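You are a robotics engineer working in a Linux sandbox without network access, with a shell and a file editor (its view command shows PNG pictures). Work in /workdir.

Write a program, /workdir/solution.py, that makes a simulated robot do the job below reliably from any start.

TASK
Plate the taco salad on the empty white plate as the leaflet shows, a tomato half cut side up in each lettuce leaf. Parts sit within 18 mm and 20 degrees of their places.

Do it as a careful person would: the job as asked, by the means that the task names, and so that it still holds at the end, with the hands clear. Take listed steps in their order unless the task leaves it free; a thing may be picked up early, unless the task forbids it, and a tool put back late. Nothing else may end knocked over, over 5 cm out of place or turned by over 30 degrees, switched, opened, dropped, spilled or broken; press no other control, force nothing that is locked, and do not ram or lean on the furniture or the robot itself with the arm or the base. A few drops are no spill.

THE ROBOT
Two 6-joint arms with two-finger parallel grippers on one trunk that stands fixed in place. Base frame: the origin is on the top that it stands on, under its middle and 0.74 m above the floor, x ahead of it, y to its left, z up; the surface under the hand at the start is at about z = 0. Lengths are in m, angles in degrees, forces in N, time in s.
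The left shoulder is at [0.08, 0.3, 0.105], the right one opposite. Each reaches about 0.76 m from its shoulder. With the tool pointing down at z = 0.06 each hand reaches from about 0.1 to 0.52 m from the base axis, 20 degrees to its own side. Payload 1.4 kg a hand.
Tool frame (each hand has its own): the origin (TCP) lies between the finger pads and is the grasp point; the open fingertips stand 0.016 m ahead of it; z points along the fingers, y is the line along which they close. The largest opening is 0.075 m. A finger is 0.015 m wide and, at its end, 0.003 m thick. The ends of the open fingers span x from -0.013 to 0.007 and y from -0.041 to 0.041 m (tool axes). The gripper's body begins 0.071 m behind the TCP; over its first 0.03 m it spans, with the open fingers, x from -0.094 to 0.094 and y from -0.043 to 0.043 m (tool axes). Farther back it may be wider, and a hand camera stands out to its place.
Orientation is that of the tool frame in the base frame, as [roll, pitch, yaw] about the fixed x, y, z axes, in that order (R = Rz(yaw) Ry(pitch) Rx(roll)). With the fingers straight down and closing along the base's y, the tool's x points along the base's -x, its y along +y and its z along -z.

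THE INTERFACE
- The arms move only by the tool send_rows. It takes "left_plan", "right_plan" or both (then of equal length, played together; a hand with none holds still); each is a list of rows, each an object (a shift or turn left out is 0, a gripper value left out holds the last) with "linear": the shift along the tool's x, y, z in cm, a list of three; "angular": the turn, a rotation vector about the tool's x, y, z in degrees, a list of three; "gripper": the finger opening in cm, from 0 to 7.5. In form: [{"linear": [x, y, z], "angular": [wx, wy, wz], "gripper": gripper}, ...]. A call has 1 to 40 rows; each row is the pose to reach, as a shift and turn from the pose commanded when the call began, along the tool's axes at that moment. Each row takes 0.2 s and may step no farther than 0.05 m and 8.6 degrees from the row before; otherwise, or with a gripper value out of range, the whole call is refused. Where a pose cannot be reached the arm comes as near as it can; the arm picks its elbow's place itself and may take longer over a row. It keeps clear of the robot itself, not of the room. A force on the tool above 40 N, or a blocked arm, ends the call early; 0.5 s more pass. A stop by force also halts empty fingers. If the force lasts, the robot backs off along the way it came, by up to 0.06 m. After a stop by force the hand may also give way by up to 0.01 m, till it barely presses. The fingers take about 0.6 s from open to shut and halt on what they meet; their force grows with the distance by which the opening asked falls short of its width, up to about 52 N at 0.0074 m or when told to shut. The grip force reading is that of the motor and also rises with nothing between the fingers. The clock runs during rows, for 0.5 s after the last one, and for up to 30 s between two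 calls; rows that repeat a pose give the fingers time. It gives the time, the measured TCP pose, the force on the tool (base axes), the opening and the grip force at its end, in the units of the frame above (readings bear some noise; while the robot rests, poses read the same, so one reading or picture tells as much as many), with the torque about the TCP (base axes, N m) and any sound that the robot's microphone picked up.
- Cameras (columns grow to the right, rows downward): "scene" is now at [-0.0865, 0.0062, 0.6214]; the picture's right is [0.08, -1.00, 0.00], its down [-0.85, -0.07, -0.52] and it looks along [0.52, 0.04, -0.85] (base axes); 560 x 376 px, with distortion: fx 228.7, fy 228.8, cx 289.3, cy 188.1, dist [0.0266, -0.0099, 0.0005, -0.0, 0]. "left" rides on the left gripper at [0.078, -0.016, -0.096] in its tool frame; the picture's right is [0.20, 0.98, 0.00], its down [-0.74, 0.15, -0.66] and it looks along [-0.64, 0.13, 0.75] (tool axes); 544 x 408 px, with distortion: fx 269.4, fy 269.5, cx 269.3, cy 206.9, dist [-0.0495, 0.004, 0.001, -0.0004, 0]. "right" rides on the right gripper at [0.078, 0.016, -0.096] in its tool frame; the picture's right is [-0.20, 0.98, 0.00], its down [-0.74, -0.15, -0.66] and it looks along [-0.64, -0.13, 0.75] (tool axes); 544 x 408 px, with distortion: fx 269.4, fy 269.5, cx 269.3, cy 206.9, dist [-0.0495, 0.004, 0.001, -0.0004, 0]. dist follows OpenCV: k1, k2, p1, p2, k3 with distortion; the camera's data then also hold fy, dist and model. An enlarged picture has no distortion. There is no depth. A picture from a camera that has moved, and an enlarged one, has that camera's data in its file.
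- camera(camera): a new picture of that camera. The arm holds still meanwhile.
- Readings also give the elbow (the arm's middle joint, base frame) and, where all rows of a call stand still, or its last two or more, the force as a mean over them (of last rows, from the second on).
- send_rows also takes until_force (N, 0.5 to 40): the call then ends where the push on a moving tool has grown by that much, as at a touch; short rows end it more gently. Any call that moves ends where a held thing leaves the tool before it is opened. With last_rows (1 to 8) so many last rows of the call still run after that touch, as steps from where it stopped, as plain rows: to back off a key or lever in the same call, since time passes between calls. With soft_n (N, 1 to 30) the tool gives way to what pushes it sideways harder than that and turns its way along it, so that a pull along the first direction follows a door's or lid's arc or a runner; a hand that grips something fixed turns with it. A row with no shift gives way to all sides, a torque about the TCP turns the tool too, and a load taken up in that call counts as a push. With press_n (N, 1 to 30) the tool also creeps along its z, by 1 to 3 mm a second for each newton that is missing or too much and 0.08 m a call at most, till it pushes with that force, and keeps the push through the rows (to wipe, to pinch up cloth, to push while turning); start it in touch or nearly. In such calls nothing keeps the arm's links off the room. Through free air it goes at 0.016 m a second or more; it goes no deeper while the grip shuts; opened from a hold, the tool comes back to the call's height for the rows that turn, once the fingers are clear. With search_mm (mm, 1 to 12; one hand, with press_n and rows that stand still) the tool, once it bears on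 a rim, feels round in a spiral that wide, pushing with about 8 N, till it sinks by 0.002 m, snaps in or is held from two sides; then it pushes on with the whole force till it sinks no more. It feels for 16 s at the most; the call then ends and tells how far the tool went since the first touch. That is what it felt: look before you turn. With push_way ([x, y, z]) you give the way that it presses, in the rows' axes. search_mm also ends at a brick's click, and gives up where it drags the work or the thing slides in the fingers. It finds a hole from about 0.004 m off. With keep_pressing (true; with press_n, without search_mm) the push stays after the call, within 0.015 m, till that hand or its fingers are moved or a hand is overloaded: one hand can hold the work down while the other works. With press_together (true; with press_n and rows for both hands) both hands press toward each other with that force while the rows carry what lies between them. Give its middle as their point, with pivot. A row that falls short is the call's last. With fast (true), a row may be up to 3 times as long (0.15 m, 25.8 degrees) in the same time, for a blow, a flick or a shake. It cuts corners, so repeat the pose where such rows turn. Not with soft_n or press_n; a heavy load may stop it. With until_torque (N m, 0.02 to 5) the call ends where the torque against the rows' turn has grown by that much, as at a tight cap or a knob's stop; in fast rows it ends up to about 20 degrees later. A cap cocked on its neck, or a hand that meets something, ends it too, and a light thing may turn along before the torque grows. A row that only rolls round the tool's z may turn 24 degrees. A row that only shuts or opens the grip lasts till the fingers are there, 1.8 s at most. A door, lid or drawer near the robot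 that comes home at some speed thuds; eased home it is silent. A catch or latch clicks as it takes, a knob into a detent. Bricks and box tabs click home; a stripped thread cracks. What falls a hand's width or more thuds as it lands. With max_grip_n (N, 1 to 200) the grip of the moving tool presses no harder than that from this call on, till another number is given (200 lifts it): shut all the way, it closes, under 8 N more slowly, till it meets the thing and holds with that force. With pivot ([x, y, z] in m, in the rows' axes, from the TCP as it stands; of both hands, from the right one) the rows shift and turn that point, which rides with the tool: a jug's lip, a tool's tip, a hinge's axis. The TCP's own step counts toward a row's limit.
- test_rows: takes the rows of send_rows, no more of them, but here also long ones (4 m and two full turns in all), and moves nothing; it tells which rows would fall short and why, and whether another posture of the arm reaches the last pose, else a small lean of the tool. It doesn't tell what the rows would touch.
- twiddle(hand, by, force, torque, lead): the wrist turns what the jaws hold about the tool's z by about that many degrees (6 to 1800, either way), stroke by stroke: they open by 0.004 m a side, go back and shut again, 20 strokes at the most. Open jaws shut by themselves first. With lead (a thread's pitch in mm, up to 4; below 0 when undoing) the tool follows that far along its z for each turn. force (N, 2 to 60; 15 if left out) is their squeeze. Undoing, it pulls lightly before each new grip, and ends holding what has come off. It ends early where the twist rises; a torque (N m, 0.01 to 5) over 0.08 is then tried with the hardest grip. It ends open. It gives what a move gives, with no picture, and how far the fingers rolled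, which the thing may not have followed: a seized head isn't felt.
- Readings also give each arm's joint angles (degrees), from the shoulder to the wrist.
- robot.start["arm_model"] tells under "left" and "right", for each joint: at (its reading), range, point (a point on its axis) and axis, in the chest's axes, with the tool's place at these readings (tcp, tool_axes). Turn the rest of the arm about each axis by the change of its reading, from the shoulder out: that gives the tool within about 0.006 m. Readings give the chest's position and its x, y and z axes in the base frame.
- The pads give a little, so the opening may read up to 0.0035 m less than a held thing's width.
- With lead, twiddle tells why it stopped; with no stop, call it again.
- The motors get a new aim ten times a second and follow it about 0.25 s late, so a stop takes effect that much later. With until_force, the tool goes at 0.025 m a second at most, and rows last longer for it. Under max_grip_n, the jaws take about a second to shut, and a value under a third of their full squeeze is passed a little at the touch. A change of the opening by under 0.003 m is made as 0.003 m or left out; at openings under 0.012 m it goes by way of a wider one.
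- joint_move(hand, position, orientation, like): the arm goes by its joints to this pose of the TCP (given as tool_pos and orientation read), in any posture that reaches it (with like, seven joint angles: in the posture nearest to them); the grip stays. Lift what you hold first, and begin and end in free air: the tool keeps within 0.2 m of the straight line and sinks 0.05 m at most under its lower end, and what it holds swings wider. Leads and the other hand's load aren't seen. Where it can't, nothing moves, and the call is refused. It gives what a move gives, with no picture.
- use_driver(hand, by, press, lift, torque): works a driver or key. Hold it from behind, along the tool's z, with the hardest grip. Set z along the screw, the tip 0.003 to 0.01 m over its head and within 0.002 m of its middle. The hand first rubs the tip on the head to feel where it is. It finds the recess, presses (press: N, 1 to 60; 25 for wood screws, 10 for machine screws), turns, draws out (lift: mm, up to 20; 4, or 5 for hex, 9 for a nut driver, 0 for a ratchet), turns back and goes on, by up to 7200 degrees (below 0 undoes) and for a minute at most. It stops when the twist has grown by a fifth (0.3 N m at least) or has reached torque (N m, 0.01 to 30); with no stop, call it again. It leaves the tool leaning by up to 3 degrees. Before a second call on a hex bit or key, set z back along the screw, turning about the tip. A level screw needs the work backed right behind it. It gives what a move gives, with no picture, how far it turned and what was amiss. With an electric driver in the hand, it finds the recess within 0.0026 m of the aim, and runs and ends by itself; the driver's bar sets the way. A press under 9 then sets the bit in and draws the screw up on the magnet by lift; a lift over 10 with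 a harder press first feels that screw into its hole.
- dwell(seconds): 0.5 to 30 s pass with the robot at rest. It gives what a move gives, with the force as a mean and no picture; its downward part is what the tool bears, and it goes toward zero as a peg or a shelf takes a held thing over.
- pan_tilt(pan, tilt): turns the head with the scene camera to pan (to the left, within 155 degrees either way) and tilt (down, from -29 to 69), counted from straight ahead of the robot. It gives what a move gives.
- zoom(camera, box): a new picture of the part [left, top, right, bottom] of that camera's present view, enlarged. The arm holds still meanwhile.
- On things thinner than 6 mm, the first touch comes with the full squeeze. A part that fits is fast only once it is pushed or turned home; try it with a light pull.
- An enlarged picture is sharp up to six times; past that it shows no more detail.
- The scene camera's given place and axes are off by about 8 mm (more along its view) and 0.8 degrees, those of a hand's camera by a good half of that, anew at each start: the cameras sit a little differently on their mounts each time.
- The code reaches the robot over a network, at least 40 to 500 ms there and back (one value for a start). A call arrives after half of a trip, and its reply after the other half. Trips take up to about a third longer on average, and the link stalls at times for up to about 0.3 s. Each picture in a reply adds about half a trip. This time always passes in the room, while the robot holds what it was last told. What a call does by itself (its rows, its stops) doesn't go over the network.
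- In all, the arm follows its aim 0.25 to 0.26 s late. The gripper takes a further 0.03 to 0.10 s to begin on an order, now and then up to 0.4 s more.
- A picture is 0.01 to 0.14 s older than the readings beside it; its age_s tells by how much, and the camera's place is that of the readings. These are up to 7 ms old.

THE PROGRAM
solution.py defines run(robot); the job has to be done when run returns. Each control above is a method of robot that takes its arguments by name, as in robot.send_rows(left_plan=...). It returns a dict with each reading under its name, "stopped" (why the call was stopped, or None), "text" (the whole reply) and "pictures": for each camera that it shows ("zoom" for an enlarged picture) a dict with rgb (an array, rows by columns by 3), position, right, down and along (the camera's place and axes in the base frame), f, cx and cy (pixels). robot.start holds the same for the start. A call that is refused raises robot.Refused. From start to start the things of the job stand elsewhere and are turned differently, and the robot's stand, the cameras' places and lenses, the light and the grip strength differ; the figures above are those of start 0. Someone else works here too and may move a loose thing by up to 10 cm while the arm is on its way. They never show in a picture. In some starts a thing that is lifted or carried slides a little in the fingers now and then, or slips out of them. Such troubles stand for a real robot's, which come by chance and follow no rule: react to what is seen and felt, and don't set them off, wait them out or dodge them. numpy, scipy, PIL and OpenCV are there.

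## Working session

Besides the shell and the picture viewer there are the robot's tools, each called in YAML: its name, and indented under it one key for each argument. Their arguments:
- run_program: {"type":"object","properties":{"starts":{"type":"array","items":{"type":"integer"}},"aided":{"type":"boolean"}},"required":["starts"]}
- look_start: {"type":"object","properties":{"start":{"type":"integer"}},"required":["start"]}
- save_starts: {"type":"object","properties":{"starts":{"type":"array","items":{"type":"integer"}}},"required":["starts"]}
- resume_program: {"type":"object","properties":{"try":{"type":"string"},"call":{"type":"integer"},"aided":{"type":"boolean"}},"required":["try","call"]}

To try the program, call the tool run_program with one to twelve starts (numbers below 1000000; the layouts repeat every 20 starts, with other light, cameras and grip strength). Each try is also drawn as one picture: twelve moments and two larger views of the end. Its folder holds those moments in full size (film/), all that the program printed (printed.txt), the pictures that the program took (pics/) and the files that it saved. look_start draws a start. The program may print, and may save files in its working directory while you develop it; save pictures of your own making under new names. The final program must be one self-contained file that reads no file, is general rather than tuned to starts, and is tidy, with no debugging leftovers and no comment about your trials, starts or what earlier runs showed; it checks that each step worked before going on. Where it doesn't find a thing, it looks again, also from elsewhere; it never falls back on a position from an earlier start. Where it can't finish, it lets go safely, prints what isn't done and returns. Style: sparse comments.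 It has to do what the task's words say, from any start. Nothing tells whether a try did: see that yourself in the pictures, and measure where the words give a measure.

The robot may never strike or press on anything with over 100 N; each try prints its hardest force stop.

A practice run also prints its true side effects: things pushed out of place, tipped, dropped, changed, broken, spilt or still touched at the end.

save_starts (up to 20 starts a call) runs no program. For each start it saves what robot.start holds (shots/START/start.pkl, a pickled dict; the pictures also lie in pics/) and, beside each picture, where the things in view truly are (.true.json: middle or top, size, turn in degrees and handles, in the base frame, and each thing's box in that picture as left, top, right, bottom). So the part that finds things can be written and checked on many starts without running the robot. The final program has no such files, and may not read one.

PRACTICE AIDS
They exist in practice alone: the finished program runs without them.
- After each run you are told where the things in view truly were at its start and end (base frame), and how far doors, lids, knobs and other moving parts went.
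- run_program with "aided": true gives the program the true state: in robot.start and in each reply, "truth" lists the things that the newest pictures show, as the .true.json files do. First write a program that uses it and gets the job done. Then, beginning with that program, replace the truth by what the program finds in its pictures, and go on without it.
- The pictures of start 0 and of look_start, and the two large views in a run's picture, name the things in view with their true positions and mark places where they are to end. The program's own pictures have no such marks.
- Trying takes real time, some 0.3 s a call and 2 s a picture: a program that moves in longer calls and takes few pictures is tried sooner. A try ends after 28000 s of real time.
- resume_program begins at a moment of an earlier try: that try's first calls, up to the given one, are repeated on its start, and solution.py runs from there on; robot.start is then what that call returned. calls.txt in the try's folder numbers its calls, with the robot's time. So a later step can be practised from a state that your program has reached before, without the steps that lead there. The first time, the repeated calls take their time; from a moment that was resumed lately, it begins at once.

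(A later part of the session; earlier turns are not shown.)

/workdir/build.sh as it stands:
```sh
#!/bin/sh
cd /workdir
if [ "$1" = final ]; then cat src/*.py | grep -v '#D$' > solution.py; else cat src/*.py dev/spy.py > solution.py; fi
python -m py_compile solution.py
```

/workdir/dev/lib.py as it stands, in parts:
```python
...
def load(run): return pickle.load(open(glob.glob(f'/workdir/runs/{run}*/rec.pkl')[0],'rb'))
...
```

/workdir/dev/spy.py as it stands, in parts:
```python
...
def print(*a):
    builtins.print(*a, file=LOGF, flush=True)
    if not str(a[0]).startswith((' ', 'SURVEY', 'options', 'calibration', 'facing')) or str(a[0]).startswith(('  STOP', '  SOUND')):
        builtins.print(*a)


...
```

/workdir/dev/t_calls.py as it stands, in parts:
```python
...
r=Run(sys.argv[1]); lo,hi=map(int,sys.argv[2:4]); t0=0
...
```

```bash
cd /workdir; cat dev/spy.py; cat dev/t_calls.py; cat src/d_calib.py
```

```text
import pickle, time, atexit
VIEWS = []
import builtins
LOGF = open('log.txt', 'w')


def print(*a):
    builtins.print(*a, file=LOGF, flush=True)
    if not str(a[0]).startswith((' ', 'SURVEY', 'options', 'calibration', 'facing')) or str(a[0]).startswith(('  STOP', '  SOUND')):
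        builtins.print(*a)


def score(things, facing):
    plate = np.array([t for t in things if t['name'] == 'serving plate'][0]['centre'])
    out = []
    for step in STEPS:
        for kind, b in step:
            a = facing + (b or 0) * DEG
            spot = plate + (b is not None) * CIRCLE * heading(np.array(a))
            c = [t for t in things if KIND.get(t['name']) == kind]
            if not c:
                out.append(kind[:3] + '?')
                continue
            t = min(c, key=lambda t: np.linalg.norm((t['centre'] - spot)[:2]))
            turn = wrap(t['yaw'] - (a + FACING[kind]) / DEG, 180 if kind == 'leaf' else 360) if kind in FACING else None
            out.append(f"{kind[:3]}{np.linalg.norm((t['centre'] - spot)[:2]) * 1e3:.0f}" + (f"/{turn:.0f}" if turn is not None else '') + (f"t{t['tilt']}" if t.get('tilt', 0) > 3 else ''))
    return ' '.join(out)


def keep_view(label, view, part, before, arm):
    VIEWS.append(dict(label=label, view=dict(view.__dict__), kind=part.kind, T=part.T, before=before, tool=arm.tool, width=arm.width, side=arm.side, truth=TRUE['things'], n=TRUE['robot'].n))


np.set_printoptions(linewidth=200, suppress=True, precision=1, legacy='1.25')
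VERB = 1
TRUE = {'things': [], 'robot': None, 'calls': []}
KIND = {'filled tortilla bowl': 'bowl', 'salsa pot': 'salsa', 'sour cream pot': 'sour cream', 'lettuce leaf': 'leaf', 'vine tomato half': 'tomato', 'lime wedge': 'lime'}


def log(*a, level=1):
    if level <= VERB:
        print(*[np.round(x, 2) if isinstance(x, tuple) and x and isinstance(x[0], float) and 0 else ('(%.2f %.2f)' % x if isinstance(x, tuple) and x and isinstance(x[0], (float, np.floating)) else x) for x in a])


class Spy:
    def __init__(self, robot):
        self.r, self.start, self.Refused = robot, robot.start, robot.Refused
        self.n = 0
        TRUE['robot'] = self

    def __getattr__(self, name):
        def call(**k):
            reply = getattr(self.r, name)(**k)
            self.n += 1
            if reply.get('truth') and reply.get('pictures'):
                TRUE['things'] = reply['truth']
            if reply.get('stopped'):
                print('  STOP', self.n, reply['stopped'])
            for line in reply['text'].split('\n'):
                if 'sound' in line or 'heard' in line:
                    print('  SOUND', self.n, line)
            TRUE['calls'].append((name, k, {a: b for a, b in reply.items() if a != 'text'}))
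            return reply
        return call


def truth_of(part):
    near = [t for t in TRUE['things'] if KIND.get(t['name']) == part.kind]
    if not near:
        return ''
    t = min(near, key=lambda t: np.linalg.norm(np.array(t['centre']) - part.T[:3, 3]))
    return f"| err {(part.T[:3, 3] - t['centre']) * 1e3} yaw {wrap(yaw_of(part.T) / DEG - t['yaw'], 180):.0f} ttilt {t['tilt']} z {t['centre'][2]}"


def report(cook):
    t = cook.table
    out = []
    for place in cook.tries:
        p = cook.occupant(place, 2)
        if p:
            out.append(f"{place[0][:3]}{cook.fault(p, place)*10:.0f}/{p.verdict[0]*10:.0f}")
    TRUE.setdefault('parts', []).append((TRUE['robot'].n, t.plate, [(p.kind, p.T) for p in t.parts]))
    worst = max(t.parts, key=lambda p: p.verdict[0])
    print('SURVEY', TRUE['robot'].n, len(t.parts), t.missing() or '', 'worst', worst.kind, round(worst.verdict[0], 2), ' '.join(out))


def final(cook):
    atexit.unregister(final)
    pickle.dump(VIEWS, open('views.pkl', 'wb'))
    pickle.dump((dict(TRUE['robot'].start), TRUE['calls'], TRUE.get('parts'), cook.head.seat, cook.head.white, cook.table.leaflet, cook.table.facing, [(a.offsets, a.seat, a.white) for a in cook.arms]), open('calls.pkl', 'wb'))
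    print('FINAL tries', {k: round(v, 1) for k, v in cook.tries.items() if v > 1.3}, 'cpu', round(time.process_time()))
    if TRUE['things'] and cook.table.facing is not None:
        cook.head.look()
        print('SCORE', score(TRUE['things'], round(cook.table.facing / (15 * DEG)) * 15 * DEG))


def slant(tool):
    return round(np.degrees(np.arccos(min(1, -tool[2, 2]))))
from rep import *
r=Run(sys.argv[1]); lo,hi=map(int,sys.argv[2:4]); t0=0
for i,(n,k,rep) in enumerate(r.calls):
    if n=='send_rows':
        for a in r.arms:
            if a.side+'_plan' in k:
                rows=k[a.side+'_plan']; P=a.aim@pose(rot(np.radians(rows[-1]['angular'])),np.array(rows[-1]['linear'])/100)
                a.take(rep); a.aim=a.read if rep['stopped'] else P
                if lo<=i+1<=hi: print(i+1,a.side[0],len(rows),f"{rep['time']-t0:.1f}s",'tool',a.tool[:3,3]*1e3,'off',(a.read-a.aim)[:3,3]*1e3,'g',round(rows[-1].get('gripper',-1)*10),f'{a.width*1e3:.1f}/{a.squeeze}','F',rep[a.side+'_contact_force'],'STOP' if rep['stopped'] else '')
        t0=rep['time']


# ------------------------------------------------ plate, leaflet, calibration

FLOOR, BOARD = 0.006, 0.007
PLATE_RIM = ring(0.146, 0.0225, count=144)
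SHEET = np.array([[0.0, 0.21, 0.003], [0.0, -0.21, 0.003], [0.146, -0.21, 0.266], [0.146, 0.21, 0.266]])
FINGERTIPS = np.array([[0.004, -0.0397, 0.016], [0.004, 0.0397, 0.016]])


def best_on_grid(score, centre, steps, counts):
    axes = [c + s * np.arange(-n, n + 1) for c, s, n in zip(centre, steps, counts)]
    grid = np.stack(np.meshgrid(*axes), -1).reshape(-1, len(axes))
    scores = np.concatenate([score(part) for part in np.array_split(grid, len(grid) // 4000 + 1)])
    return grid[scores.argmax()], scores.max()


def woodiness(view):
    """High on wood, low on china; not a number on food and on the robot's dark parts."""
    red, green, blue = cv2.split(cv2.GaussianBlur(view.rgb.astype(np.float32), (0, 0), 0.8))
    other = (np.maximum(red, blue) < 45) | (green > 1.1 * red) | (red > 2.2 * green)
    return np.where(grown(other, 2) | view.blocked, np.nan, (red - blue) / (red + blue + 10))


def rim_edges(view, T, plate, reach):
    """Points of the plate's rim, with where they show in the picture and the edge's normal there."""
    points = (PLATE_RIM + plate)[(PLATE_RIM + plate - T[:3, 3]) @ T[:3, 2] > 0.04]
    pixels = view.project(points, T)
    along = view.project(points + np.cross(UP, points - plate) * 0.01, T) - pixels
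    normals = along[:, ::-1] * [-1, 1] / (np.linalg.norm(along, axis=1, keepdims=True) + 1e-9)
    steps = np.arange(-reach - 1.25, reach + 1.3, 0.25)
    profile = sample(woodiness(view), pixels[:, None] + steps[:, None] * normals[:, None])
    rise = np.nan_to_num(profile[:, 10:] - profile[:, :-10])
    found = rise.max(1) > 0.12
    return points[found] - plate, (pixels + steps[rise.argmax(1) + 5, None] * normals)[found], normals[found]


def rim_misfit(view, T, plate, edges):
    points, pixels, normals = edges
    return ((view.project(points + plate, T) - pixels) * normals).sum(1)


def find_plate(view):
    """The plate's middle on the table, or None."""
    field = woodiness(view)

    def score(spots):
        inner, outer = (sample(field, view.project(np.c_[spots, np.zeros(len(spots))][:, None]
                                                   + ring(r, 0.0225, count=36))) for r in (0.138, 0.154))
        return np.nan_to_num(np.clip(outer - inner, -0.2, 0.2)).mean(1)

    xy, strength = best_on_grid(score, (0.36, 0.0), (0.006, 0.006), (48, 64))
    if strength < 0.08:
        return None
    scale = view.focal[0] / np.linalg.norm(view.T[:3, 3] - [*xy, 0])
    for reach in (0.012 * scale, 0.005 * scale):
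        edges = rim_edges(view, view.T, np.r_[xy, 0], reach)
        xy = least_squares(lambda p: rim_misfit(view, view.T, np.r_[p, 0], edges), xy, loss='soft_l1').x
    return np.r_[xy, 0] if len(edges[0]) > 50 else None


def find_leaflet(view, plate):
    """The pose of the middle of the leaflet's foot, with x away from the reader, or None."""
    blue = np.log(cv2.GaussianBlur(view.rgb[..., 2].astype(np.float32), (0, 0), 0.8) + 5)
    sides = np.roll(SHEET, -1, 0) - SHEET
    outline = (SHEET + np.linspace(0.05, 0.95, 12)[:, None, None] * sides).reshape(-1, 3)
    inward = np.tile(np.roll(sides / np.linalg.norm(sides, axis=1, keepdims=True), -1, 0), (12, 1))

    def contrast(rows, band):
        turn = rot_z(rows[:, 2])
        T = pose(turn, plate) @ pose(rot(np.outer(rows[:, 3], [0, 1, 0])), rows[:, :3] * [1, 1, 0])
        inner, outer = (sample(blue, view.project(apply(T, outline + side * band * inward))) for side in (1, -1))
        return np.nan_to_num(np.tanh((inner - outer) / 0.35)).mean(1)

    best, _ = best_on_grid(lambda rows: contrast(rows, 0.01),
                           (0.2, 0, 0, 0), (0.012, 0.015, 4 * DEG, 0), (11, 11, 18, 0))
    for step in (0.004, 0.002, 0.001):
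        best, strength = best_on_grid(lambda rows: contrast(rows, 0.003 + step), best,
                                      step * np.array([1, 1, 4, 5]), (5, 4, 4, 3))
    return pose(rot_z(best[2]), plate) @ pose(p=best[:3] * [1, 1, 0]) if strength > 0.45 else None


def table_direction(view, near):
    """The direction square to the table's long edges, close to this one."""
    wood = colours(view, 300)['wood']
    edge = view.on_level(np.argwhere(wood & ~shrunk(wood, 1))[:, ::-1], 0)
    angles = near + np.arange(-7, 7.1, 0.25) * DEG
    counts = np.array([[np.histogram(edge @ way, np.arange(-1 + phase, 1 + phase - 0.003, 0.006))[0]
                        for phase in (0, 0.002, 0.004)] for way in heading(angles)])
    return angles[(counts ** 3).sum((1, 2)).argmax()]


def fingertips(view, T):
    """Where the tips of the open fingers show against the plate, given the camera's pose in the tool frame."""
    grey = cv2.GaussianBlur(view.rgb.max(2).astype(np.float32), (0, 0), 0.7)
    tips = np.full((2, 2), np.nan)
    for tip, (u, v) in zip(tips, view.project(FINGERTIPS, T).astype(int)):
        window = grey[v - 35:v + 50, u - 35:u + 35]
        dark = window < (np.percentile(window, 3) + np.median(window)) / 2 - 0.1 * np.median(window)
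        fingers = [blob for blob in blobs(dark, 60) if blob[-1].any() and not blob[0].any()]
        if fingers:
            rows, columns = np.nonzero(max(fingers, key=np.sum))
            tip[:] = columns[rows <= rows.min() + 2].mean() + u - 35, rows.min() - 0.5 + v - 35
    return tips


def match_rim(view, plate, tcp, spread, reaches):
    """The plate's rim in a hand's picture, and the shift and turn of the hand that explain it."""
    def moved(x):
        return nudged(pose(p=tcp), x) @ pose(p=-tcp) @ view.T

    x, spread = np.zeros(6), np.repeat(spread, 3)
    for reach in reaches:
        edges = rim_edges(view, moved(x), plate, reach)
        x = least_squares(lambda x: np.r_[rim_misfit(view, moved(x), plate, edges) / 3, x / spread / 3], x,
                          loss='cauchy', f_scale=max(reach / 15, 0.25), x_scale=spread, ftol=1e-3).x
    return edges, x


def plate_colour(view, plate):
    inside = view.cover(ring(0.1, FLOOR) + plate)
    bright = view.rgb.max(2) > 0.7 * np.percentile(view.rgb.max(2)[inside], 80)
    return np.median(view.rgb[inside & bright], 0)


def calibrate(head, rounds):
    """Fits the joints' offsets and the cameras' seats to the plate's rim and the fingertips.

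    A round is an arm, its views of the plate with the poses read, and a view from the head."""
    data = []
    for arm, shots, overview in rounds:
        plate = find_plate(overview)
        tips = np.nanmedian([fingertips(view, inv(read) @ view.given) for view, read in shots], 0)
        data.append((plate, tips, rim_edges(overview, overview.T, plate, 0.005 * overview.focal[0] / 0.7),
                     [match_rim(view, plate, read[:3, 3], (0.02, 0.15), (45, 30, 20, 10, 5, 3))[0]
                      for view, read in shots]))
    spread = np.r_[[0.006] * 3, [0.01] * 3, np.tile(np.r_[[0.1] * 2, [0.035] * 6, [0.004] * 3, [0.007] * 3], len(rounds))]

    def misfit(x):
        result = [x / spread]
        for (arm, shots, overview), (plate, tips, rim, edges), y in zip(rounds, data, x[6:].reshape(-1, 14)):
            plate, seat = plate + [y[0], y[1], 0], nudged(arm.mount, y[8:]) @ inv(arm.mount)
            T = nudged(head.view.given, x[:6]) @ inv(head.view.given) @ overview.given
            result.append(rim_misfit(overview, T, plate, rim) * 60 / overview.focal[0])
            for (view, read), seen in zip(shots, edges):
                T = arm.true_pose(read, y[2:8]) @ seat @ inv(read) @ view.given
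                result.append(rim_misfit(view, T, plate, seen) * 0.1)
            result.append(np.nan_to_num(view.project(FINGERTIPS, seat @ inv(read) @ view.given) - tips).ravel())
        return np.concatenate(result)

    fit = least_squares(misfit, np.zeros(len(spread)), x_scale=spread, loss='soft_l1', ftol=1e-4)
    head.seat = inv(head.view.given) @ nudged(head.view.given, fit.x[:6])
    for (arm, _, _), y in zip(rounds, fit.x[6:].reshape(-1, 14)):
        arm.offsets, arm.seat = y[2:8], nudged(arm.mount, y[8:]) @ inv(arm.mount)
    log('calibration', [(np.degrees(y[2:8]), y[8:11] * 1e3) for y in fit.x[6:].reshape(-1, 14)], fit.cost)  #D
```

```bash
cd /workdir; sed -e 's/  */ /g' -e 's/\[ /[/g' runs/064_start10/log.txt | cut -c1-170 | head -75; echo ...; sed -e 's/  */ /g' -e 's/\[ /[/g' runs/064_start10/log.txt | cut -c1-170 | tail -32; cd dev; python t_calls.py 064_start10 470 530
```

```text
calibration [(array([-1.7, 0.5, -0. , 3.2, -1.1, 2.9]), array([-0.5, -0.3, 1.1])), (array([-0.6, 0.4, 0.5, 1.3, -2.7, -0.2]), array([3.9, -0.3, -4. ]))] 7.024762659968387
facing 0.020816881947670708 -0.2 plate [351.5 104.8 0. ]
SURVEY 42 11 worst leaf 0.78 
options [(7.1, None, 'l', False), (9.8, None, 'l', True)]
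 hover bowl True (0.40 1.00) shift [-10.8 4.1 3.3] z 5.4 tilt 0 | err [-14. 10.6 -1.6] yaw 1 ttilt 0 z 0.034
 narrowed 0.0069 3.1
 canted 0.0069 2.8
 canted 0.0071 3.9
 shut True 0.0071 3.9 tilt 28 opening 29 elbow 133
 in hand 0.43 [1.3 0.5 0.8] [-1. 0.3 1.6] 0.0071 4.4 | err [-7.7 1.4 0.3] yaw -0 ttilt 9 z 0.074
 rim [41, 41] 42 [0.7 1.8 -0.3]
 set down 1003.1 tilt 30 lean 0 off [0. -0. -0.] elbow 63
 STOP 61 stopped in row 4 (left hand): the held thing left the tool; the commanded pose is now the measured one
 SHORT []
there is no way to set the bowl down; looking again
SURVEY 70 11 worst leaf 0.76 
options [(7.1, None, 'l', False), (9.8, None, 'l', True)]
 hover bowl True (0.43 1.00) shift [-10.1 4.9 2.5] z 5.1 tilt 0 | err [-13.9 10.3 -1.9] yaw 1 ttilt 0 z 0.034
 miss [1.5 0.7 0.6] [-0.4 -0.1 2.9] then [1.7 0.8 1.8]
 narrowed 0.0064 0.6
 canted 0.0069 1.8
 canted 0.0071 4.0
 shut True 0.0071 4.0 tilt 28 opening 29 elbow 133
 in hand 0.45 [1.7 0.1 0.9] [-0.3 -0.9 1.6] 0.0071 3.7 | err [-8.5 0.4 0.6] yaw 0 ttilt 9 z 0.074
 rim [42, 42] 42 [0.7 2.3 -0.5]
 set down 1003.3 tilt 28 lean 0 off [0. -0. 0.] elbow 61
 miss [-4.6 -2.5 -3.8] [2. 1. 2.8] then [3.1 2.3 2.5]
there is no way to set the bowl down; looking again
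SURVEY 100 11 worst lime 0.75 
options [(7.2, None, 'l', False), (9.9, None, 'l', True)]
 hover bowl True (0.42 1.00) shift [-10.2 5.3 2.2] z 4.9 tilt 0 | err [-14.2 10.5 -2.1] yaw -0 ttilt 0 z 0.034
 miss [0.6 -0.1 2.1] [0.8 1.6 2.6] then [2.2 1.5 1.8]
 narrowed 0.0074 3.6
 STOP 111 stopped in row 11 (left hand): the held thing left the tool; the commanded pose is now the measured one
 SHORT []
 STOP 112 stopped in row 3 (left hand): the held thing left the tool; the commanded pose is now the measured one
 SHORT []
 canted 0.0071 1.9
 canted 0.0074 4.2
 shut True 0.0074 4.2 tilt 28 opening 29 elbow 131
 in hand 0.45 [5. 1.7 2.8] [-2.1 0.5 0.2] 0.0074 3.8 | err [-7.2 1.2 1.9] yaw 0 ttilt 9 z 0.069
 rim [42, 42] 42 [0.6 2.7 -0.5]
 set down 1004.1 tilt 31 lean 0 off [0. 0. 0.] elbow 60
 STOP 121 stopped in row 3 (left hand): the held thing left the tool; the commanded pose is now the measured one
 SHORT []
there is no way to set the bowl down; looking again
SURVEY 130 11 worst lime 0.71 
options [(7.2, None, 'l', False), (9.9, None, 'l', True)]
 hover bowl True (0.43 1.00) shift [-9.9 4.5 2.4] z 5.0 tilt 0 | err [-13.9 10. -2. ] yaw 0 ttilt 0 z 0.034
 STOP 139 stopped in row 1 (left hand): the held thing left the tool; the commanded pose is now the measured one
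 SHORT []
 narrowed 0.0069 5.6
 canted 0.0069 3.9
 canted 0.0067 3.6
 shut True 0.0067 3.6 tilt 28 opening 29 elbow 129
 in hand 0.46 [2.1 -1.2 0.9] [1.3 -0.6 0.7] 0.0067 3.4 | err [-9.1 -0.9 -0.4] yaw 0 ttilt 8 z 0.075
 rim [42, 42] 42 [1.1 2.2 -0.7]
 set down 2.4 tilt 27 lean 0 off [0. 0. -0.] elbow 63
 rim [80, 80] 80 [-2.4 -0. 0.8]
 put (0.35 0.91) [-0. 1.4 0.4] yaw -1 tilt 0 | err [-9.1 2. 0.4] yaw -0 ttilt 0 z 0.033
SURVEY 159 11 worst lime 0.7 bow3/3
options [(2.0, -68, 'r', False), (2.3, -68, 'r', False)]
 hover leaf True (0.48 1.00) shift [-15.6 -27.2 6.2] z 6.5 tilt 12 | err [-4.5 3. 1.4] yaw 3 ttilt 0 z 0.018
 STOP 170 stopped in row 1 (right hand): the held thing left the tool; the commanded pose is now the measured one
 SHORT []
 shut True 0.0437 3.0 tilt 5 opening 68 elbow 77
 in hand 0.46 [2.1 0.5 1.9] [-2. 1.8 -0.2] 0.0437 3.5 | err [1.8 21.5 -0.8] yaw 4 ttilt 17 z 0.053
 rim [18, 38] 50 [-7.9 -18. 1.6]
 set down 0.7 tilt 12 lean 6 off [0. 0. 1.4] elbow 61
 rim [73, 73] 79 [-1.7 2.5 0.2]
 put (0.72 1.00) [0.1 3.5 1.8] yaw 0 tilt 0 | err [-6.9 3.8 1.3] yaw 2 ttilt 0 z 0.017
SURVEY 188 11 worst leaf 0.87 bow3/3 lea2/9
options [(6.3, 0, 'l', False), (7.1, 68, 'r', True)]
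 hover leaf True (0.56 1.00) shift [4.5 -6.1 1.9] z 9.6 tilt 0 | err [-3.1 -1.7 2.1] yaw 2 ttilt 0 z 0.018
 miss [-0. -0.2 -2.8] [0.3 -0.7 3.4] then [0.2 -0. -0.6]
...
 put (0.85 1.00) [2.7 0.9 2.6] yaw -5 tilt 0 | err [-6.8 4.1 2.6] yaw 3 ttilt 0 z 0.018
SURVEY 484 11 worst leaf 0.96 bow4/5 lea4/4 lea4/7 lea2/10 tom2/2 tom4/3 tom2/4 sou2/1 sal3/3 lim5/4
options [(8.0, 115, 'r', True), (8.0, 115, 'r', False)]
 hover lime True (0.22 1.00) shift [-2. -5.4 -0. ] z 7.4 tilt 0 | err [-9.4 -1.2 0.4] yaw 2 ttilt 0 z 0.019
 STOP 495 stopped in row 1 (right hand): the held thing left the tool; the commanded pose is now the measured one
 SHORT []
 shut True 0.0384 4.0 tilt 0 opening 64 elbow 120
 STOP 497 stopped in row 1 (right hand): the held thing left the tool; the commanded pose is now the measured one
 SHORT []
 in hand 0.89 [0.5 0.2 0.7] [-1.1 -3.1 -0.4] 0.0345 39.7 | err [-3.2 -2.4 3.1] yaw 2 ttilt 1 z 0.05
 rim [44, 44] 47 [0.6 1.3 0.9]
 set down 0.1 tilt 3 lean 0 off [0. 0. 0.] elbow 103
 miss [0.2 0.4 2.3] [-0.5 0.8 3.8] then [-0.5 0.8 3.6]
 rim [37, 38] 50 [-0.8 -1.5 -0.9]
 put (0.67 1.00) [-0.1 0.1 0.1] yaw -1 tilt 0 | err [-3.1 -1.2 0.1] yaw 1 ttilt 0 z 0.012
SURVEY 513 11 worst leaf 0.94 bow4/5 lea4/4 lea4/7 lea2/9 tom2/2 tom4/3 tom1/4 sou2/1 sal3/3 lim5/4
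options [(2.7, 115, 'l', False), (6.8, 115, 'r', False)]
 hover lime True (0.94 1.00) shift [2.3 -2.8 -1.3] z -3.9 tilt 13 | err [-3.4 1.5 1.3] yaw -6 ttilt 0 z 0.012
 miss [6.2 -0.5 1.2] [3.1 1.3 5.2] then [2.5 0.7 4.2]
 STOP 525 stopped in row 1 (left hand): the held thing left the tool; the commanded pose is now the measured one
 SHORT []
 shut True 0.0398 3.8 tilt 14 opening 64 elbow 106
 in hand 1.15 [0.8 4.7 -0.1] [0.6 -0.8 0.1] 0.0398 3.0 | err [-4.6 0.2 -1. ] yaw -7 ttilt 13 z 0.09
 rim [109, 109] 120 [-1.3 1.9 0.8]
 set down 0.2 tilt 11 lean 0 off [0. 0. 0.] elbow 121
 miss [-0.4 -1.6 -2.5] [-1.1 -0.7 2.8] then [-0.5 -0.8 2.1]
 rim [103, 103] 117 [0.3 0.7 -0.2]
 put (1.02 1.00) [-0.5 -1. 0. ] yaw 0 tilt 0 | err [-13. -0.8 0. ] yaw -7 ttilt 0 z 0.018
SURVEY 541 11 worst leaf 0.94 bow4/5 lea4/4 lea4/7 lea2/9 tom2/2 tom4/2 tom1/4 sou2/1 sal3/3 lim4/3 lim5/4
The taco salad is plated.
FINAL tries {('bowl', None): 4.0} cpu 52
SCORE bow6/0 lea8/-3 lea7/-1 lea3/0 tom11 tom8 tom1 sou2 sal6 lim6/7 lim2/-8
471 l 3 4.2s tool [316.6  24.2  61.4] off [1.8 1.3 0.2] g -10 43.0/2.6 F [-3.0, 3.3, -0.8] 
472 l 3 1.7s tool [317.6  22.7  42.8] off [ 2.7 -0.2  1. ] g -10 43.0/2.0 F [-0.6, 0.4, 0.6] 
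474 l 4 3.4s tool [317.3  21.2  30.4] off [ 4.6 -2.   3.7] g -10 43.0/2.4 F [0.8, -1.0, 2.7] 
475 l 3 1.7s tool [316.1  20.4  28.4] off [ 5.7 -4.5  4.4] g -10 43.0/2.4 F [2.5, -3.1, 2.6] 
476 l 1 1.2s tool [313.9  23.6  25.4] off [ 3.6 -1.3  1.2] g 52 52.2/0.1 F [-1.1, 0.3, 0.3] 
477 l 6 2.2s tool [315.3  19.6  69.7] off [ 2.3 -0.1 -5.5] g -10 52.2/0.0 F [0.7, -0.4, 0.1] 
478 l 3 1.6s tool [316.4  19.3  92. ] off [ 1.2 -0.3 -2.7] g 75 75.0/0.0 F [-0.4, 1.2, 0.3] 
481 l 24 8.3s tool [-34.2 561.6 148.9] off [ 1.9 -1.4 -1.2] g 75 75.0/0.1 F [1.1, -1.5, -1.5] 
485 r 17 8.5s tool [ 297.8 -247.    89.4] off [0.4 0.7 2.1] g -10 74.7/0.0 F [1.0, -0.5, 0.7] 
488 r 4 4.5s tool [ 295.7 -252.    69.3] off [0.3 1.4 2.1] g 64 63.7/0.0 F [-0.9, 0.6, 1.1] 
489 r 3 1.6s tool [ 296.6 -254.2   48.9] off [ 1.2 -1.   1.6] g -10 63.7/0.0 F [0.1, -0.1, 0.5] 
491 r 5 3.5s tool [ 296.6 -253.7   27.2] off [ 2.4 -1.5  1.6] g -10 63.7/0.0 F [0.1, -0.3, 1.2] 
492 r 1 1.4s tool [ 295.6 -252.8   26.8] off [ 1.4 -0.6  1.1] g 48 47.8/0.1 F [0.2, 0.6, -0.7] 
493 r 1 1.2s tool [ 296.  -253.    26.6] off [ 1.8 -0.8  1. ] g 45 44.9/0.0 F [-0.5, 0.6, -0.5] 
494 r 1 1.7s tool [ 296.1 -252.7   26.6] off [ 1.9 -0.5  1. ] g 42 41.9/0.5 F [1.1, -0.5, 1.3] 
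495 r 1 1.4s tool [ 296.  -253.1   26.8] off [0. 0. 0.] g 40 38.4/4.0 F [0.9, 0.3, 0.1] STOP
496 r 19 4.8s tool [172.3  -5.6  62.7] off [-0.5 -2.7 -0.3] g -10 39.6/0.9 F [-1.5, -2.3, -0.1] 
497 r 1 1.5s tool [172.4  -5.4  62.8] off [0. 0. 0.] g 37 34.7/39.7 F [0.2, -0.5, 0.3] STOP
500 r 3 4.1s tool [172.3  -3.4  62.9] off [ 0.5 -0.1  0.1] g -10 34.5/39.5 F [-0.1, 2.1, 0.0] 
501 r 4 1.8s tool [171.9  -2.6  38. ] off [0.1 0.6 2.1] g -10 34.5/39.7 F [-0.4, -0.5, 0.5] 
503 r 5 3.7s tool [171.3  -2.5  25.8] off [-0.4  1.1  6.1] g -10 34.5/39.8 F [0.0, 2.2, 3.4] 
504 r 3 1.7s tool [171.3  -2.5  25.6] off [-1.   1.8  9.6] g -10 34.5/38.9 F [0.4, 2.7, 5.9] 
505 r 1 1.5s tool [171.6  -2.4  22.1] off [-0.6  2.   6.1] g 44 43.7/0.0 F [0.1, -0.1, 0.7] 
506 r 6 2.3s tool [171.   -1.7  69.4] off [ 0.2  0.1 -2.7] g -10 43.7/0.1 F [0.8, 1.1, -0.5] 
507 r 3 1.6s tool [171.3  -3.   91.2] off [ 0.3 -1.2 -3.2] g 75 74.5/0.0 F [-0.1, -0.4, -1.2] 
510 r 25 8.5s tool [ -35.3 -561.4  147.3] off [ 0.6  1.7 -2.7] g 75 74.5/0.0 F [1.5, 1.0, -0.8] 
514 l 25 9.9s tool [176.3  -2.8  82.3] off [ 6.6 -1.3  0.1] g -10 75.0/0.1 F [1.2, -0.3, 1.1] 
517 l 4 4.5s tool [183.4   1.9  60.4] off [ 4.1 -0.2  0.6] g 64 63.9/0.1 F [-0.4, -0.7, 0.3] 
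518 l 4 1.8s tool [182.1  -1.8  41.6] off [ 6.5 -0.5  1.3] g -10 63.9/0.1 F [0.3, -0.4, 0.9] 
520 l 5 3.7s tool [175.4  -3.4  26.2] off [9.7 0.8 6.5] g -10 63.9/0.1 F [1.8, -0.3, 6.1] 
521 l 3 1.7s tool [174.8  -4.   25.2] off [12.3  1.5  9.6] g -10 63.9/0.0 F [1.4, 0.9, 7.3] 
522 l 1 1.7s tool [175.   -4.8  23.9] off [12.5  0.7  8.4] g 48 48.1/0.5 F [2.3, 0.1, 5.9] 
523 l 1 1.8s tool [175.1  -4.7  23.6] off [12.6  0.8  8.1] g 46 45.1/0.3 F [1.6, 0.8, 6.3] 
524 l 1 1.2s tool [175.1  -4.7  23.3] off [12.5  0.7  7.8] g 43 42.1/0.2 F [1.1, 1.5, 4.6] 
525 l 1 2.2s tool [176.6  -3.3  23.8] off [0. 0. 0.] g 40 39.8/3.8 F [0.8, 0.6, -0.4] STOP
526 l 13 3.6s tool [314.2 188.7  99.8] off [-1.9 -0.7 -3.3] g -10 39.8/3.5 F [-1.3, 0.4, -1.2] 
529 l 3 4.1s tool [315.9 186.7  97.6] off [-1.5 -0.8 -2.3] g -10 39.8/3.2 F [-0.4, -0.4, 0.7] 
530 l 5 2.0s tool [317.2 185.9  40.6] off [-0.3 -1.6 -2.6] g -10 39.8/3.3 F [0.6, -0.1, 0.5] 
```

```bash
cd /workdir; grep -l max_grip dev/probes/* src/* runs/*/solution.py | tr '\n' ' '; echo; grep -n max_grip dev/probes/*.py | cut -c1-200 | head -30; cat dev/rep.py; cat dev/mkresume.py; ls dev/probes; sed -n 490,500p runs/064_start10/calls.txt | cut -c1-400
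```

```text
dev/probes/lim.py dev/probes/many.py dev/probes/poll.py dev/probes/pos.py dev/probes/small.py dev/probes/thin.py dev/probes/thin2.py runs/006_start0/solution.py runs/007_start1/solution.py runs/007_start12/solution.py runs/007_start14/solution.py runs/007_start15/solution.py runs/007_start16/solution.py runs/007_start17/solution.py runs/007_start2/solution.py runs/007_start7/solution.py runs/007_start9/solution.py runs/008_start0/solution.py runs/009_start1/solution.py runs/010_start0/solution.py runs/011_start0/solution.py runs/011_start1/solution.py runs/012_start1/solution.py runs/012_start14/solution.py runs/012_start7/solution.py runs/013_start0/solution.py runs/014_start14/solution.py runs/016_start14/solution.py runs/017_start14/solution.py runs/018_start14/solution.py runs/019_start14/solution.py runs/020_start14/solution.py runs/021_start1/solution.py runs/022_start1/solution.py runs/023_start1/solution.py runs/024_start1/solution.py runs/025_start1/solution.py runs/026_start14/solution.py runs/027_start14/solution.py runs/028_start14/solution.py runs/029_start14/solution.py runs/030_start14/solution.py runs/031_start14/solution.py runs/032_start14/solution.py runs/033_start14/solution.py runs/034_start14/solution.py runs/035_start14/solution.py runs/036_start14/solution.py runs/039_start14/solution.py runs/042_start1/solution.py runs/043_start14/solution.py runs/044_start14/solution.py runs/044_start6/solution.py runs/044_start7/solution.py runs/045_start7/solution.py runs/046_start12/solution.py runs/046_start13/solution.py runs/046_start17/solution.py runs/046_start19/solution.py runs/046_start34/solution.py runs/046_start7/solution.py runs/050_start14/solution.py runs/051_start14/solution.py runs/052_start14/solution.py runs/053_start12/solution.py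 runs/054_start12/solution.py runs/057_start12/solution.py runs/060_start13/solution.py 
dev/probes/lim.py:9:        t = g(OPEN + rep % 7 * 0.9)['time']; r = g(0, max_grip_n=LIMIT); out.append(show(r)); times.append(r['time'] - t)
dev/probes/many.py:9:    g(W + 10, max_grip_n=200)
dev/probes/poll.py:11:        out = [show(g(0, 0.06 * sign, 1 + rep % 3, max_grip_n=LIMIT), t)]
dev/probes/pos.py:7:    g(14, max_grip_n=LIMIT)
dev/probes/small.py:9:    g(W + 10, max_grip_n=200)
dev/probes/thin.py:11:        g(rng.uniform(16, 24), max_grip_n=200)
dev/probes/thin2.py:11:        g(rng.uniform(*OPEN), max_grip_n=200)
from t_views import *
class Run:
    def __init__(s,name):
        s.dir=sorted(glob.glob(f'/workdir/runs/{name}*'))[0]
        s.start,s.calls,s.parts,s.seat,s.white,s.leaflet,s.facing,arms=pickle.load(open(s.dir+'/calls.pkl','rb'))
        s.arms=[Arm(FakeRobot(s.start),side) for side in('left','right')]
        for a,c in zip(s.arms,arms): a.offsets,a.seat,a.white=c
    def head(s,n):
        """view of call n (1-based)"""
        full=[View(c[2]['pictures']['scene']) for c in s.calls[:n] if c[0]=='camera' and c[1]['camera']=='scene'][-1]
        v=View(list(s.calls[n-1][2]['pictures'].values())[0],s.white); v.T=full.given@s.seat@inv(full.given)@v.given; return v
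    def survey(s,k):
        n,plate,parts=s.parts[k]; i=n
        while s.calls[i-1][0]=='zoom': i-=1
        return [s.head(j) for j in range(i,n+1)],plate,[Part(*p) for p in parts]
def overlay(v,parts,mask=None,k=1.5):
    im=cv2.resize(np.ascontiguousarray(v.rgb),None,fx=k,fy=k,interpolation=cv2.INTER_CUBIC)
    if mask is not None: cv2.drawContours(im,cv2.findContours(cv2.resize(mask.astype(np.uint8),None,fx=k,fy=k,interpolation=cv2.INTER_NEAREST),cv2.RETR_LIST,cv2.CHAIN_APPROX_NONE)[0],-1,(255,255,0),1)
    for p in parts: cv2.polylines(im,[cv2.convexHull(np.clip((v.project(p.points)+.5)*k,-5000,5000).astype(np.int32))],True,(255,0,255),1)
    return im
"""usage: mkresume.py RUN probe.py [prefix] -> solution.py that restores RUN's calibration and calls probe(cook)"""
import pickle,glob,sys,base64,zlib,os
os.system('/workdir/build.sh')
d=glob.glob(f'/workdir/runs/{sys.argv[1]}')[0]
st,calls,parts,seat,white,leaflet,facing,arms=pickle.load(open(d+'/calls.pkl','rb'))
for p in st['pictures'].values(): p['rgb']=p['rgb']*0
blob=base64.b64encode(zlib.compress(pickle.dumps((st,parts[-1][1],seat,white,leaflet,facing,arms))))
src=open('/workdir/solution.py').read()
src+=f'''
BLOB={blob!r}
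{sys.argv[3] if len(sys.argv)>3 else ''}
def run(robot):
    import base64,zlib
    st,plate,seat,white,leaflet,facing,arms=pickle.loads(zlib.decompress(base64.b64decode(BLOB)))
    robot=Spy(robot); robot.start=st
    cook=Cook(robot); atexit.register(final,cook)
    now=robot.dwell(seconds=0.5)
    for a,c in zip(cook.arms,arms):
        a.offsets,a.seat,a.white=c; a.take(now); a.aim=a.read
    t=cook.table; cook.head.seat,cook.head.white,t.leaflet,t.facing,t.plate=seat,white,leaflet,facing,plate
    cook.prepare=lambda:None
    probe(cook)
    final(cook)
'''+open(sys.argv[2]).read()
open('/workdir/solution.py','w').write(src)
hook.py
lim.py
many.py
poll.py
pos.py
selfc.py
small.py
styles.py
sway.py
thin.py
thin2.py
wall.py
490 982.7 s dwell
491 984.7 s send_rows
492 986.1 s send_rows
493 987.3 s send_rows
494 989.0 s send_rows
495 990.4 s send_rows
496 995.2 s send_rows
497 996.7 s send_rows
498 998.2 s dwell
499 998.7 s camera
500 1000.8 s send_rows
```

```bash
cd /workdir/dev; cat > t_grips.py <<'E'
import pickle,glob,sys,numpy as np
for f in sorted(glob.glob('../runs/0[4-9]*/calls.pkl')+glob.glob('../runs/1*/calls.pkl')):
    if f<'../runs/'+sys.argv[1]: continue
    try: d=pickle.load(open(f,'rb'))
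    except Exception as e: continue
    calls=d[1]
    last={'left':None,'right':None}
    for i,(n,k,rep) in enumerate(calls):
        if n!='send_rows': continue
        for s in last:
            if s+'_plan' in k:
                g=k[s+'_plan'][-1].get('gripper')
                w,F=rep[s+'_gripper_width']*1e3,rep[s+'_grasp_force']
                p=last[s]
                if p and g is not None and len(k[s+'_plan'])==1 and 1.5<p[0]-g*10<3 and (p[3] or F>6.5):
                    print(f[8:-10],i+1,s[0],'prev',f'{p[0]:.1f}/{p[1]}','lastorder',round(p[2],1),'carried' if p[3] else '','order',round(g*10,1),'->',f'{w:.1f}/{F}','STOP' if rep['stopped'] else '')
                last[s]=(w,F,g*10 if g is not None else (p[2] if p else 75),g is None)
E
python t_grips.py 040 | tail -70
```

```text
064_start1 325 l prev 44.8/0.2 lastorder 45.4  order 42.4 -> 43.2/7.4 
064_start1 356 l prev 45.2/0.3 lastorder 45.6  order 42.8 -> 44.0/11.3 
064_start1 437 r prev 42.8/1.4 lastorder 43.2  order 40.4 -> 41.2/7.0 
064_start10 407 l prev 45.1/0.0 lastorder 45.7  order 42.7 -> 43.7/10.3 
064_start10 438 l prev 44.9/0.0 lastorder 45.4  order 42.5 -> 43.7/10.5 
064_start10 497 r prev 39.6/0.9 lastorder 39.5 carried order 37.2 -> 34.7/39.7 STOP
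064_start12 403 l prev 45.0/0.1 lastorder 45.6  order 42.6 -> 43.5/9.2 
064_start12 432 l prev 45.5/0.1 lastorder 46.1  order 43.1 -> 44.0/7.9 
064_start12 460 r prev 39.5/0.6 lastorder 39.6  order 37.1 -> 38.2/8.2 
064_start12 487 r prev 42.0/0.4 lastorder 42.6  order 39.6 -> 37.5/40.9 STOP
064_start12 513 l prev 42.5/1.6 lastorder 42.6  order 40.1 -> 38.5/43.9 STOP
064_start2 382 r prev 28.8/1.2 lastorder 29.3 carried order 26.4 -> 27.4/8.1 
064_start2 497 l prev 45.0/0.1 lastorder 45.5  order 42.6 -> 43.9/11.1 
064_start34 336 l prev 45.6/0.2 lastorder 46.4  order 43.2 -> 44.0/8.4 
064_start34 364 l prev 44.8/0.1 lastorder 45.6  order 42.4 -> 44.0/10.4 
064_start7 110 r prev 43.2/1.3 lastorder 43.5 carried order 40.8 -> 41.1/9.1 
064_start7 346 l prev 45.0/1.2 lastorder 45.6  order 42.6 -> 44.1/17.0 
064_start7 374 r prev 42.0/0.0 lastorder 42.6  order 39.6 -> 40.2/7.0 
064_start7 403 r prev 42.0/0.0 lastorder 42.6  order 39.6 -> 36.9/13.1 STOP
064_start7 405 r prev 39.3/0.9 lastorder 39.6 carried order 36.9 -> 37.2/10.1 
064_start7 432 l prev 39.3/1.3 lastorder 39.6  order 36.9 -> 37.8/8.0 
```

```bash
cd /workdir/dev; python t_calls.py 064_start12 484 497 | cut -c1-150; python t_calls.py 064_start12 510 523| cut -c1-150;  python t_calls.py 064_start7 401 408| cut -c1-150; python - <<'E'
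import pickle,glob
for f in sorted(glob.glob('../runs/064*/calls.pkl')):
    calls=pickle.load(open(f,'rb'))[1]
    last={'left':None,'right':None}
    for i,(n,k,rep) in enumerate(calls):
        if n!='send_rows': continue
        for s in last:
            if s+'_plan' in k:
                g=k[s+'_plan'][-1].get('gripper')
                w,F=rep[s+'_gripper_width']*1e3,rep[s+'_grasp_force']
                p=last[s]
                if rep['stopped'] and g is not None:
                    nx=[c[2] for c in calls[i+1:i+6] if c[0]=='send_rows'][:1]
                    print(f[12:-10],i+1,s[0],f'{p[0]:.1f}/{p[1]}','order',round(g*10,1),'->',f'{w:.1f}/{F}','next',[f"{r[s+'_gripper_width']*1e3:.1f}/{r[s+'_grasp_force']}" for r in nx], round(rep['time']-calls[i-1][2].get('time',0),1))
                last[s]=(w,F)
E
cat probes/small.py probes/many.py
```

```text
484 r 1 1.2s tool [ 240.4 -364.5   28.9] off [ 0.5 -0.   0.3] g 48 48.0/0.0 F [0.4, 0.0, 0.2] 
485 r 1 1.6s tool [ 240.4 -364.5   28.9] off [ 0.5 -0.   0.3] g 46 45.0/0.1 F [0.1, 0.0, -0.1] 
486 r 1 1.5s tool [ 240.4 -364.5   28.9] off [ 0.5 -0.   0.3] g 43 42.0/0.4 F [0.2, 0.3, 0.2] 
487 r 1 1.2s tool [ 240.4 -364.5   29. ] off [0. 0. 0.] g 40 37.5/40.9 F [-0.2, 0.0, 1.1] STOP
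488 r 28 6.6s tool [169.5   1.   60.7] off [ 0.9 -1.2 -1.3] g -10 37.2/40.5 F [-0.8, 0.3, 0.4] 
491 r 3 3.4s tool [164.6   4.1  60.8] off [-0.5 -0.7  0. ] g -10 37.2/39.6 F [0.9, 0.2, -0.3] 
492 r 4 1.7s tool [164.4   5.3  36.2] off [-0.7  0.5  0.8] g -10 37.2/40.8 F [-0.4, -0.3, -0.3] 
494 r 4 3.0s tool [164.3   4.4  22.6] off [-1.7  0.   1.8] g -10 37.2/40.6 F [0.0, -0.3, -0.1] 
495 r 1 1.2s tool [164.6   3.9  21.4] off [-1.4 -0.5  0.5] g 46 46.2/0.1 F [0.4, -0.7, 0.4] 
496 r 6 2.0s tool [164.1   3.2  69.4] off [-0.1 -0.8 -2. ] g -10 46.2/0.0 F [-0.2, -1.7, -0.3] 
497 r 3 1.5s tool [163.5   2.3  91.9] off [-0.6 -0.9 -2.6] g 75 75.0/0.1 F [0.4, 0.5, -0.8] 
510 l 1 1.2s tool [169.7   2.1  21.8] off [ 1.3  0.3 -3.4] g 48 48.0/0.0 F [0.8, 0.7, -0.2] 
511 l 1 1.6s tool [169.5   2.6  21.4] off [ 1.1  0.8 -3.8] g 46 45.0/0.0 F [0.9, -0.1, -0.5] 
512 l 1 1.1s tool [169.5   2.7  21.3] off [ 1.1  0.9 -3.9] g 43 42.5/1.6 F [0.7, -1.4, 1.9] 
513 l 1 1.3s tool [169.5   3.   21.3] off [0. 0. 0.] g 40 38.5/43.9 F [0.6, 0.7, 0.9] STOP
514 l 14 3.7s tool [304.2 -67.6  78.8] off [-0.9  0.   1.2] g -10 38.5/43.3 F [-2.8, 3.6, -1.0] 
517 l 7 4.2s tool [306.5 -72.   79.4] off [-0.4  0.7  0.5] g -10 38.5/43.1 F [0.6, 0.6, 0.1] 
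518 l 4 1.6s tool [305.8 -73.5  44.9] off [-0.9 -0.8  2.5] g -10 38.5/43.4 F [0.9, -1.2, 0.4] 
520 l 5 3.1s tool [307.2 -73.2  30.2] off [-0.5 -1.2  3.9] g -10 38.5/42.3 F [1.6, -1.3, 2.3] 
521 l 1 1.4s tool [306.9 -73.3  29.9] off [-0.8 -1.3  3.6] g 48 47.5/0.0 F [-0.6, -0.4, 1.0] 
522 l 10 2.8s tool [307.5 -72.7  77.6] off [ 0.6  0.7 -2.2] g -10 47.5/0.0 F [-0.6, 0.8, -1.5] 
523 l 5 1.8s tool [307.  -72.4 100.4] off [-0.5  0.4 -2.2] g 75 75.0/0.2 F [-0.5, 0.6, -1.2] 
401 r 1 1.7s tool [ 235.6 -316.7   27.3] off [-0.1 -1.1 -0.7] g 46 45.0/0.0 F [0.2, -0.7, -1.1] 
402 r 1 1.8s tool [ 235.6 -316.6   27.3] off [-0.1 -1.  -0.7] g 43 42.0/0.0 F [-0.4, -0.8, -0.1] 
403 r 1 1.4s tool [ 235.5 -317.1   27.1] off [0. 0. 0.] g 40 36.9/13.1 F [-1.6, 0.8, -0.1] STOP
404 r 28 6.7s tool [162.6   2.3  60.5] off [-0.  -1.5  0.2] g -10 39.3/0.9 F [-0.6, -1.2, -1.3] 
405 r 1 1.2s tool [162.8   2.8  60.8] off [ 0.2 -1.   0.4] g 37 37.2/10.1 F [0.4, -0.6, -0.1] 
408 r 3 4.3s tool [159.5   3.8  60.3] off [-0.5 -0.3 -0.3] g -10 37.2/10.4 F [0.3, -0.6, -0.9] 
start1 116 r 46.0/0.0 order 43.6 -> 43.6/3.7 next ['43.6/3.3'] 1.0
start10 139 l 13.1/0.5 order 7.0 -> 6.9/5.6 next ['6.9/3.9'] 1.4
start10 170 r 46.0/0.0 order 43.6 -> 43.7/3.0 next ['43.7/2.9'] 1.4
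start10 202 l 46.0/0.1 order 43.6 -> 43.2/4.4 next ['43.2/4.6'] 1.5
start10 260 l 46.0/0.0 order 43.6 -> 43.7/3.6 next ['43.7/3.8'] 1.4
start10 290 r 31.1/0.0 order 28.7 -> 28.8/4.6 next ['28.8/4.5'] 1.4
start10 320 r 30.8/0.1 order 28.4 -> 28.3/3.4 next ['28.3/3.6'] 1.5
start10 349 r 31.1/0.0 order 28.7 -> 28.8/4.5 next ['28.8/4.2'] 1.4
start10 495 r 41.9/0.5 order 39.5 -> 38.4/4.0 next ['39.6/0.9'] 1.4
start10 497 r 39.6/0.9 order 37.2 -> 34.7/39.7 next ['34.5/39.5'] 1.5
start10 525 l 42.1/0.2 order 39.7 -> 39.8/3.8 next ['39.8/3.5'] 2.2
start12 150 r 46.0/0.1 order 43.6 -> 43.5/3.4 next ['43.5/2.9'] 1.1
start12 180 r 46.5/0.1 order 44.1 -> 44.2/3.2 next ['44.2/3.0'] 1.3
start12 211 r 46.0/0.0 order 43.6 -> 43.7/3.9 next ['43.7/3.4'] 1.3
start12 271 r 30.7/0.0 order 28.3 -> 28.3/2.9 next ['28.3/2.2'] 1.2
start12 459 r 42.0/0.7 order 39.6 -> 39.5/0.6 next ['38.2/8.2'] 1.3
start12 487 r 42.0/0.4 order 39.6 -> 37.5/40.9 next ['37.2/40.5'] 1.2
start12 513 l 42.5/1.6 order 40.1 -> 38.5/43.9 next ['38.5/43.3'] 1.3
start2 411 r 31.0/0.0 order 28.6 -> 28.8/3.5 next ['28.8/3.9'] 1.1
start34 105 l 46.0/0.0 order 43.6 -> 43.6/2.7 next ['43.6/2.9'] 1.2
start34 136 r 46.0/0.0 order 43.6 -> 43.6/3.3 next ['43.6/3.1'] 1.2
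start34 166 l 46.0/0.0 order 43.6 -> 43.6/3.4 next ['43.6/3.2'] 1.2
start34 307 l 30.8/0.1 order 28.4 -> 28.8/3.8 next ['28.8/4.3'] 1.3
start34 392 l 44.8/0.0 order 42.4 -> 42.4/3.0 next ['42.4/2.7'] 1.1
start7 140 r 45.9/0.0 order 43.5 -> 43.5/3.4 next ['43.5/2.8'] 1.4
start7 169 r 46.5/0.0 order 44.1 -> 44.1/2.7 next ['44.1/3.0'] 1.5
start7 227 r 30.9/0.1 order 28.5 -> 28.5/3.2 next ['28.5/3.0'] 1.5
start7 403 r 42.0/0.0 order 39.6 -> 36.9/13.1 next ['39.3/0.9'] 1.4
import numpy as np, collections
def run(robot):
    s = robot.start
    side = min(('left', 'right'), key=lambda k: s[k + '_tool_pos'][2])
    rng = np.random.default_rng(0)
    def g(mm, **k):
        r = robot.send_rows(**{side + '_plan': [{'gripper': mm / 10}]}, **k)
        return mm, round(r[side + '_gripper_width'] * 1e3, 1), r[side + '_grasp_force']
    g(W + 10, max_grip_n=200)
    out = []
    for rep in range(COUNT):
        g(W + rng.uniform(11, 20))
        row = [g(W + 4 + rng.uniform(*SPREAD))]
        for _ in range(2):
            row.append(g(row[-1][1] - rng.uniform(*STEP)))
        out.append(row)
        if len(out) > 5 and max(o[-1][2] for o in out[-5:]) < 0.5: break
    a = np.array(out); np.save('small.npy', a)
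    print(len(a), 'force', np.percentile(a[:, -1, 2], [0, 5, 50, 95, 100]).round(1))
    for j in (1, 2):
        print('steps', np.percentile(a[:, j - 1, 1] - a[:, j, 1] + a[:, j, 2] / 7, [0, 5, 50, 95, 100]).round(1))
    g(W + 10)
import numpy as np, collections
def run(robot):
    s = robot.start
    side = min(('left', 'right'), key=lambda k: s[k + '_tool_pos'][2])
    rng = np.random.default_rng(0)
    def g(mm, **k):
        r = robot.send_rows(**{side + '_plan': [{'gripper': mm / 10}]}, **k)
        return round(r[side + '_gripper_width'] * 1e3, 1), r[side + '_grasp_force']
    g(W + 10, max_grip_n=200)
    for name, steps, count in PLANS:
        out = []
        for rep in range(count):
            g(W + rng.uniform(9, 20))
            out.append([g(W + d) for d in steps])
            if out[-1][-1][0] < W - 5 or len(out) > 3 and max(o[-1][1] for o in out[-3:]) < 0.5: break
        a = np.array(out)
        print(name, len(a)); np.save(name + '.npy', a)
        for j in range(len(steps)):
            print('  widths', sorted(collections.Counter(a[:, j, 0].tolist()).items()))
        print('  force', np.percentile(a[:, -1, 1], [0, 5, 50, 95, 100]).round(1), 'first', a[:4, -1].tolist(), 'last', a[-4:, -1].tolist())
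    g(W + 10)
```

```bash
cd /workdir; cat > dev/probes/lime1.py <<'E'
import numpy as np
def run(robot):
    side = 'right'
    rng = np.random.default_rng(0)
    def g(mm, **k):
        r = robot.send_rows(**{side + '_plan': [{'gripper': mm / 10}]}, **k)
        return round(r[side + '_gripper_width'] * 1e3, 1), r[side + '_grasp_force'], 'S' if r['stopped'] else '', r['text']
    r = g(39.6); print(r)
    d = robot.dwell(seconds=1); print(d[side + '_gripper_width'], d[side + '_grasp_force'])
    for name, opts in (('plain', {}), ('cap', {'max_grip_n': 6})):
        for rep in range(12):
            g(60, **opts)
            w = g(47 + rng.uniform(0, 3))[0]
            row = [w]
            for _ in range(5):
                w, F, s, _ = g(w - 2.4)
                row.append(f'{w}/{F}{s}')
                if F > 2: break
            d = robot.dwell(seconds=1)
            print(name, *row, '|', round(d[side + '_gripper_width'] * 1e3, 1), d[side + '_grasp_force'])
    g(60)
E
cp dev/probes/lime1.py solution.py
```

```text
(no output)
```

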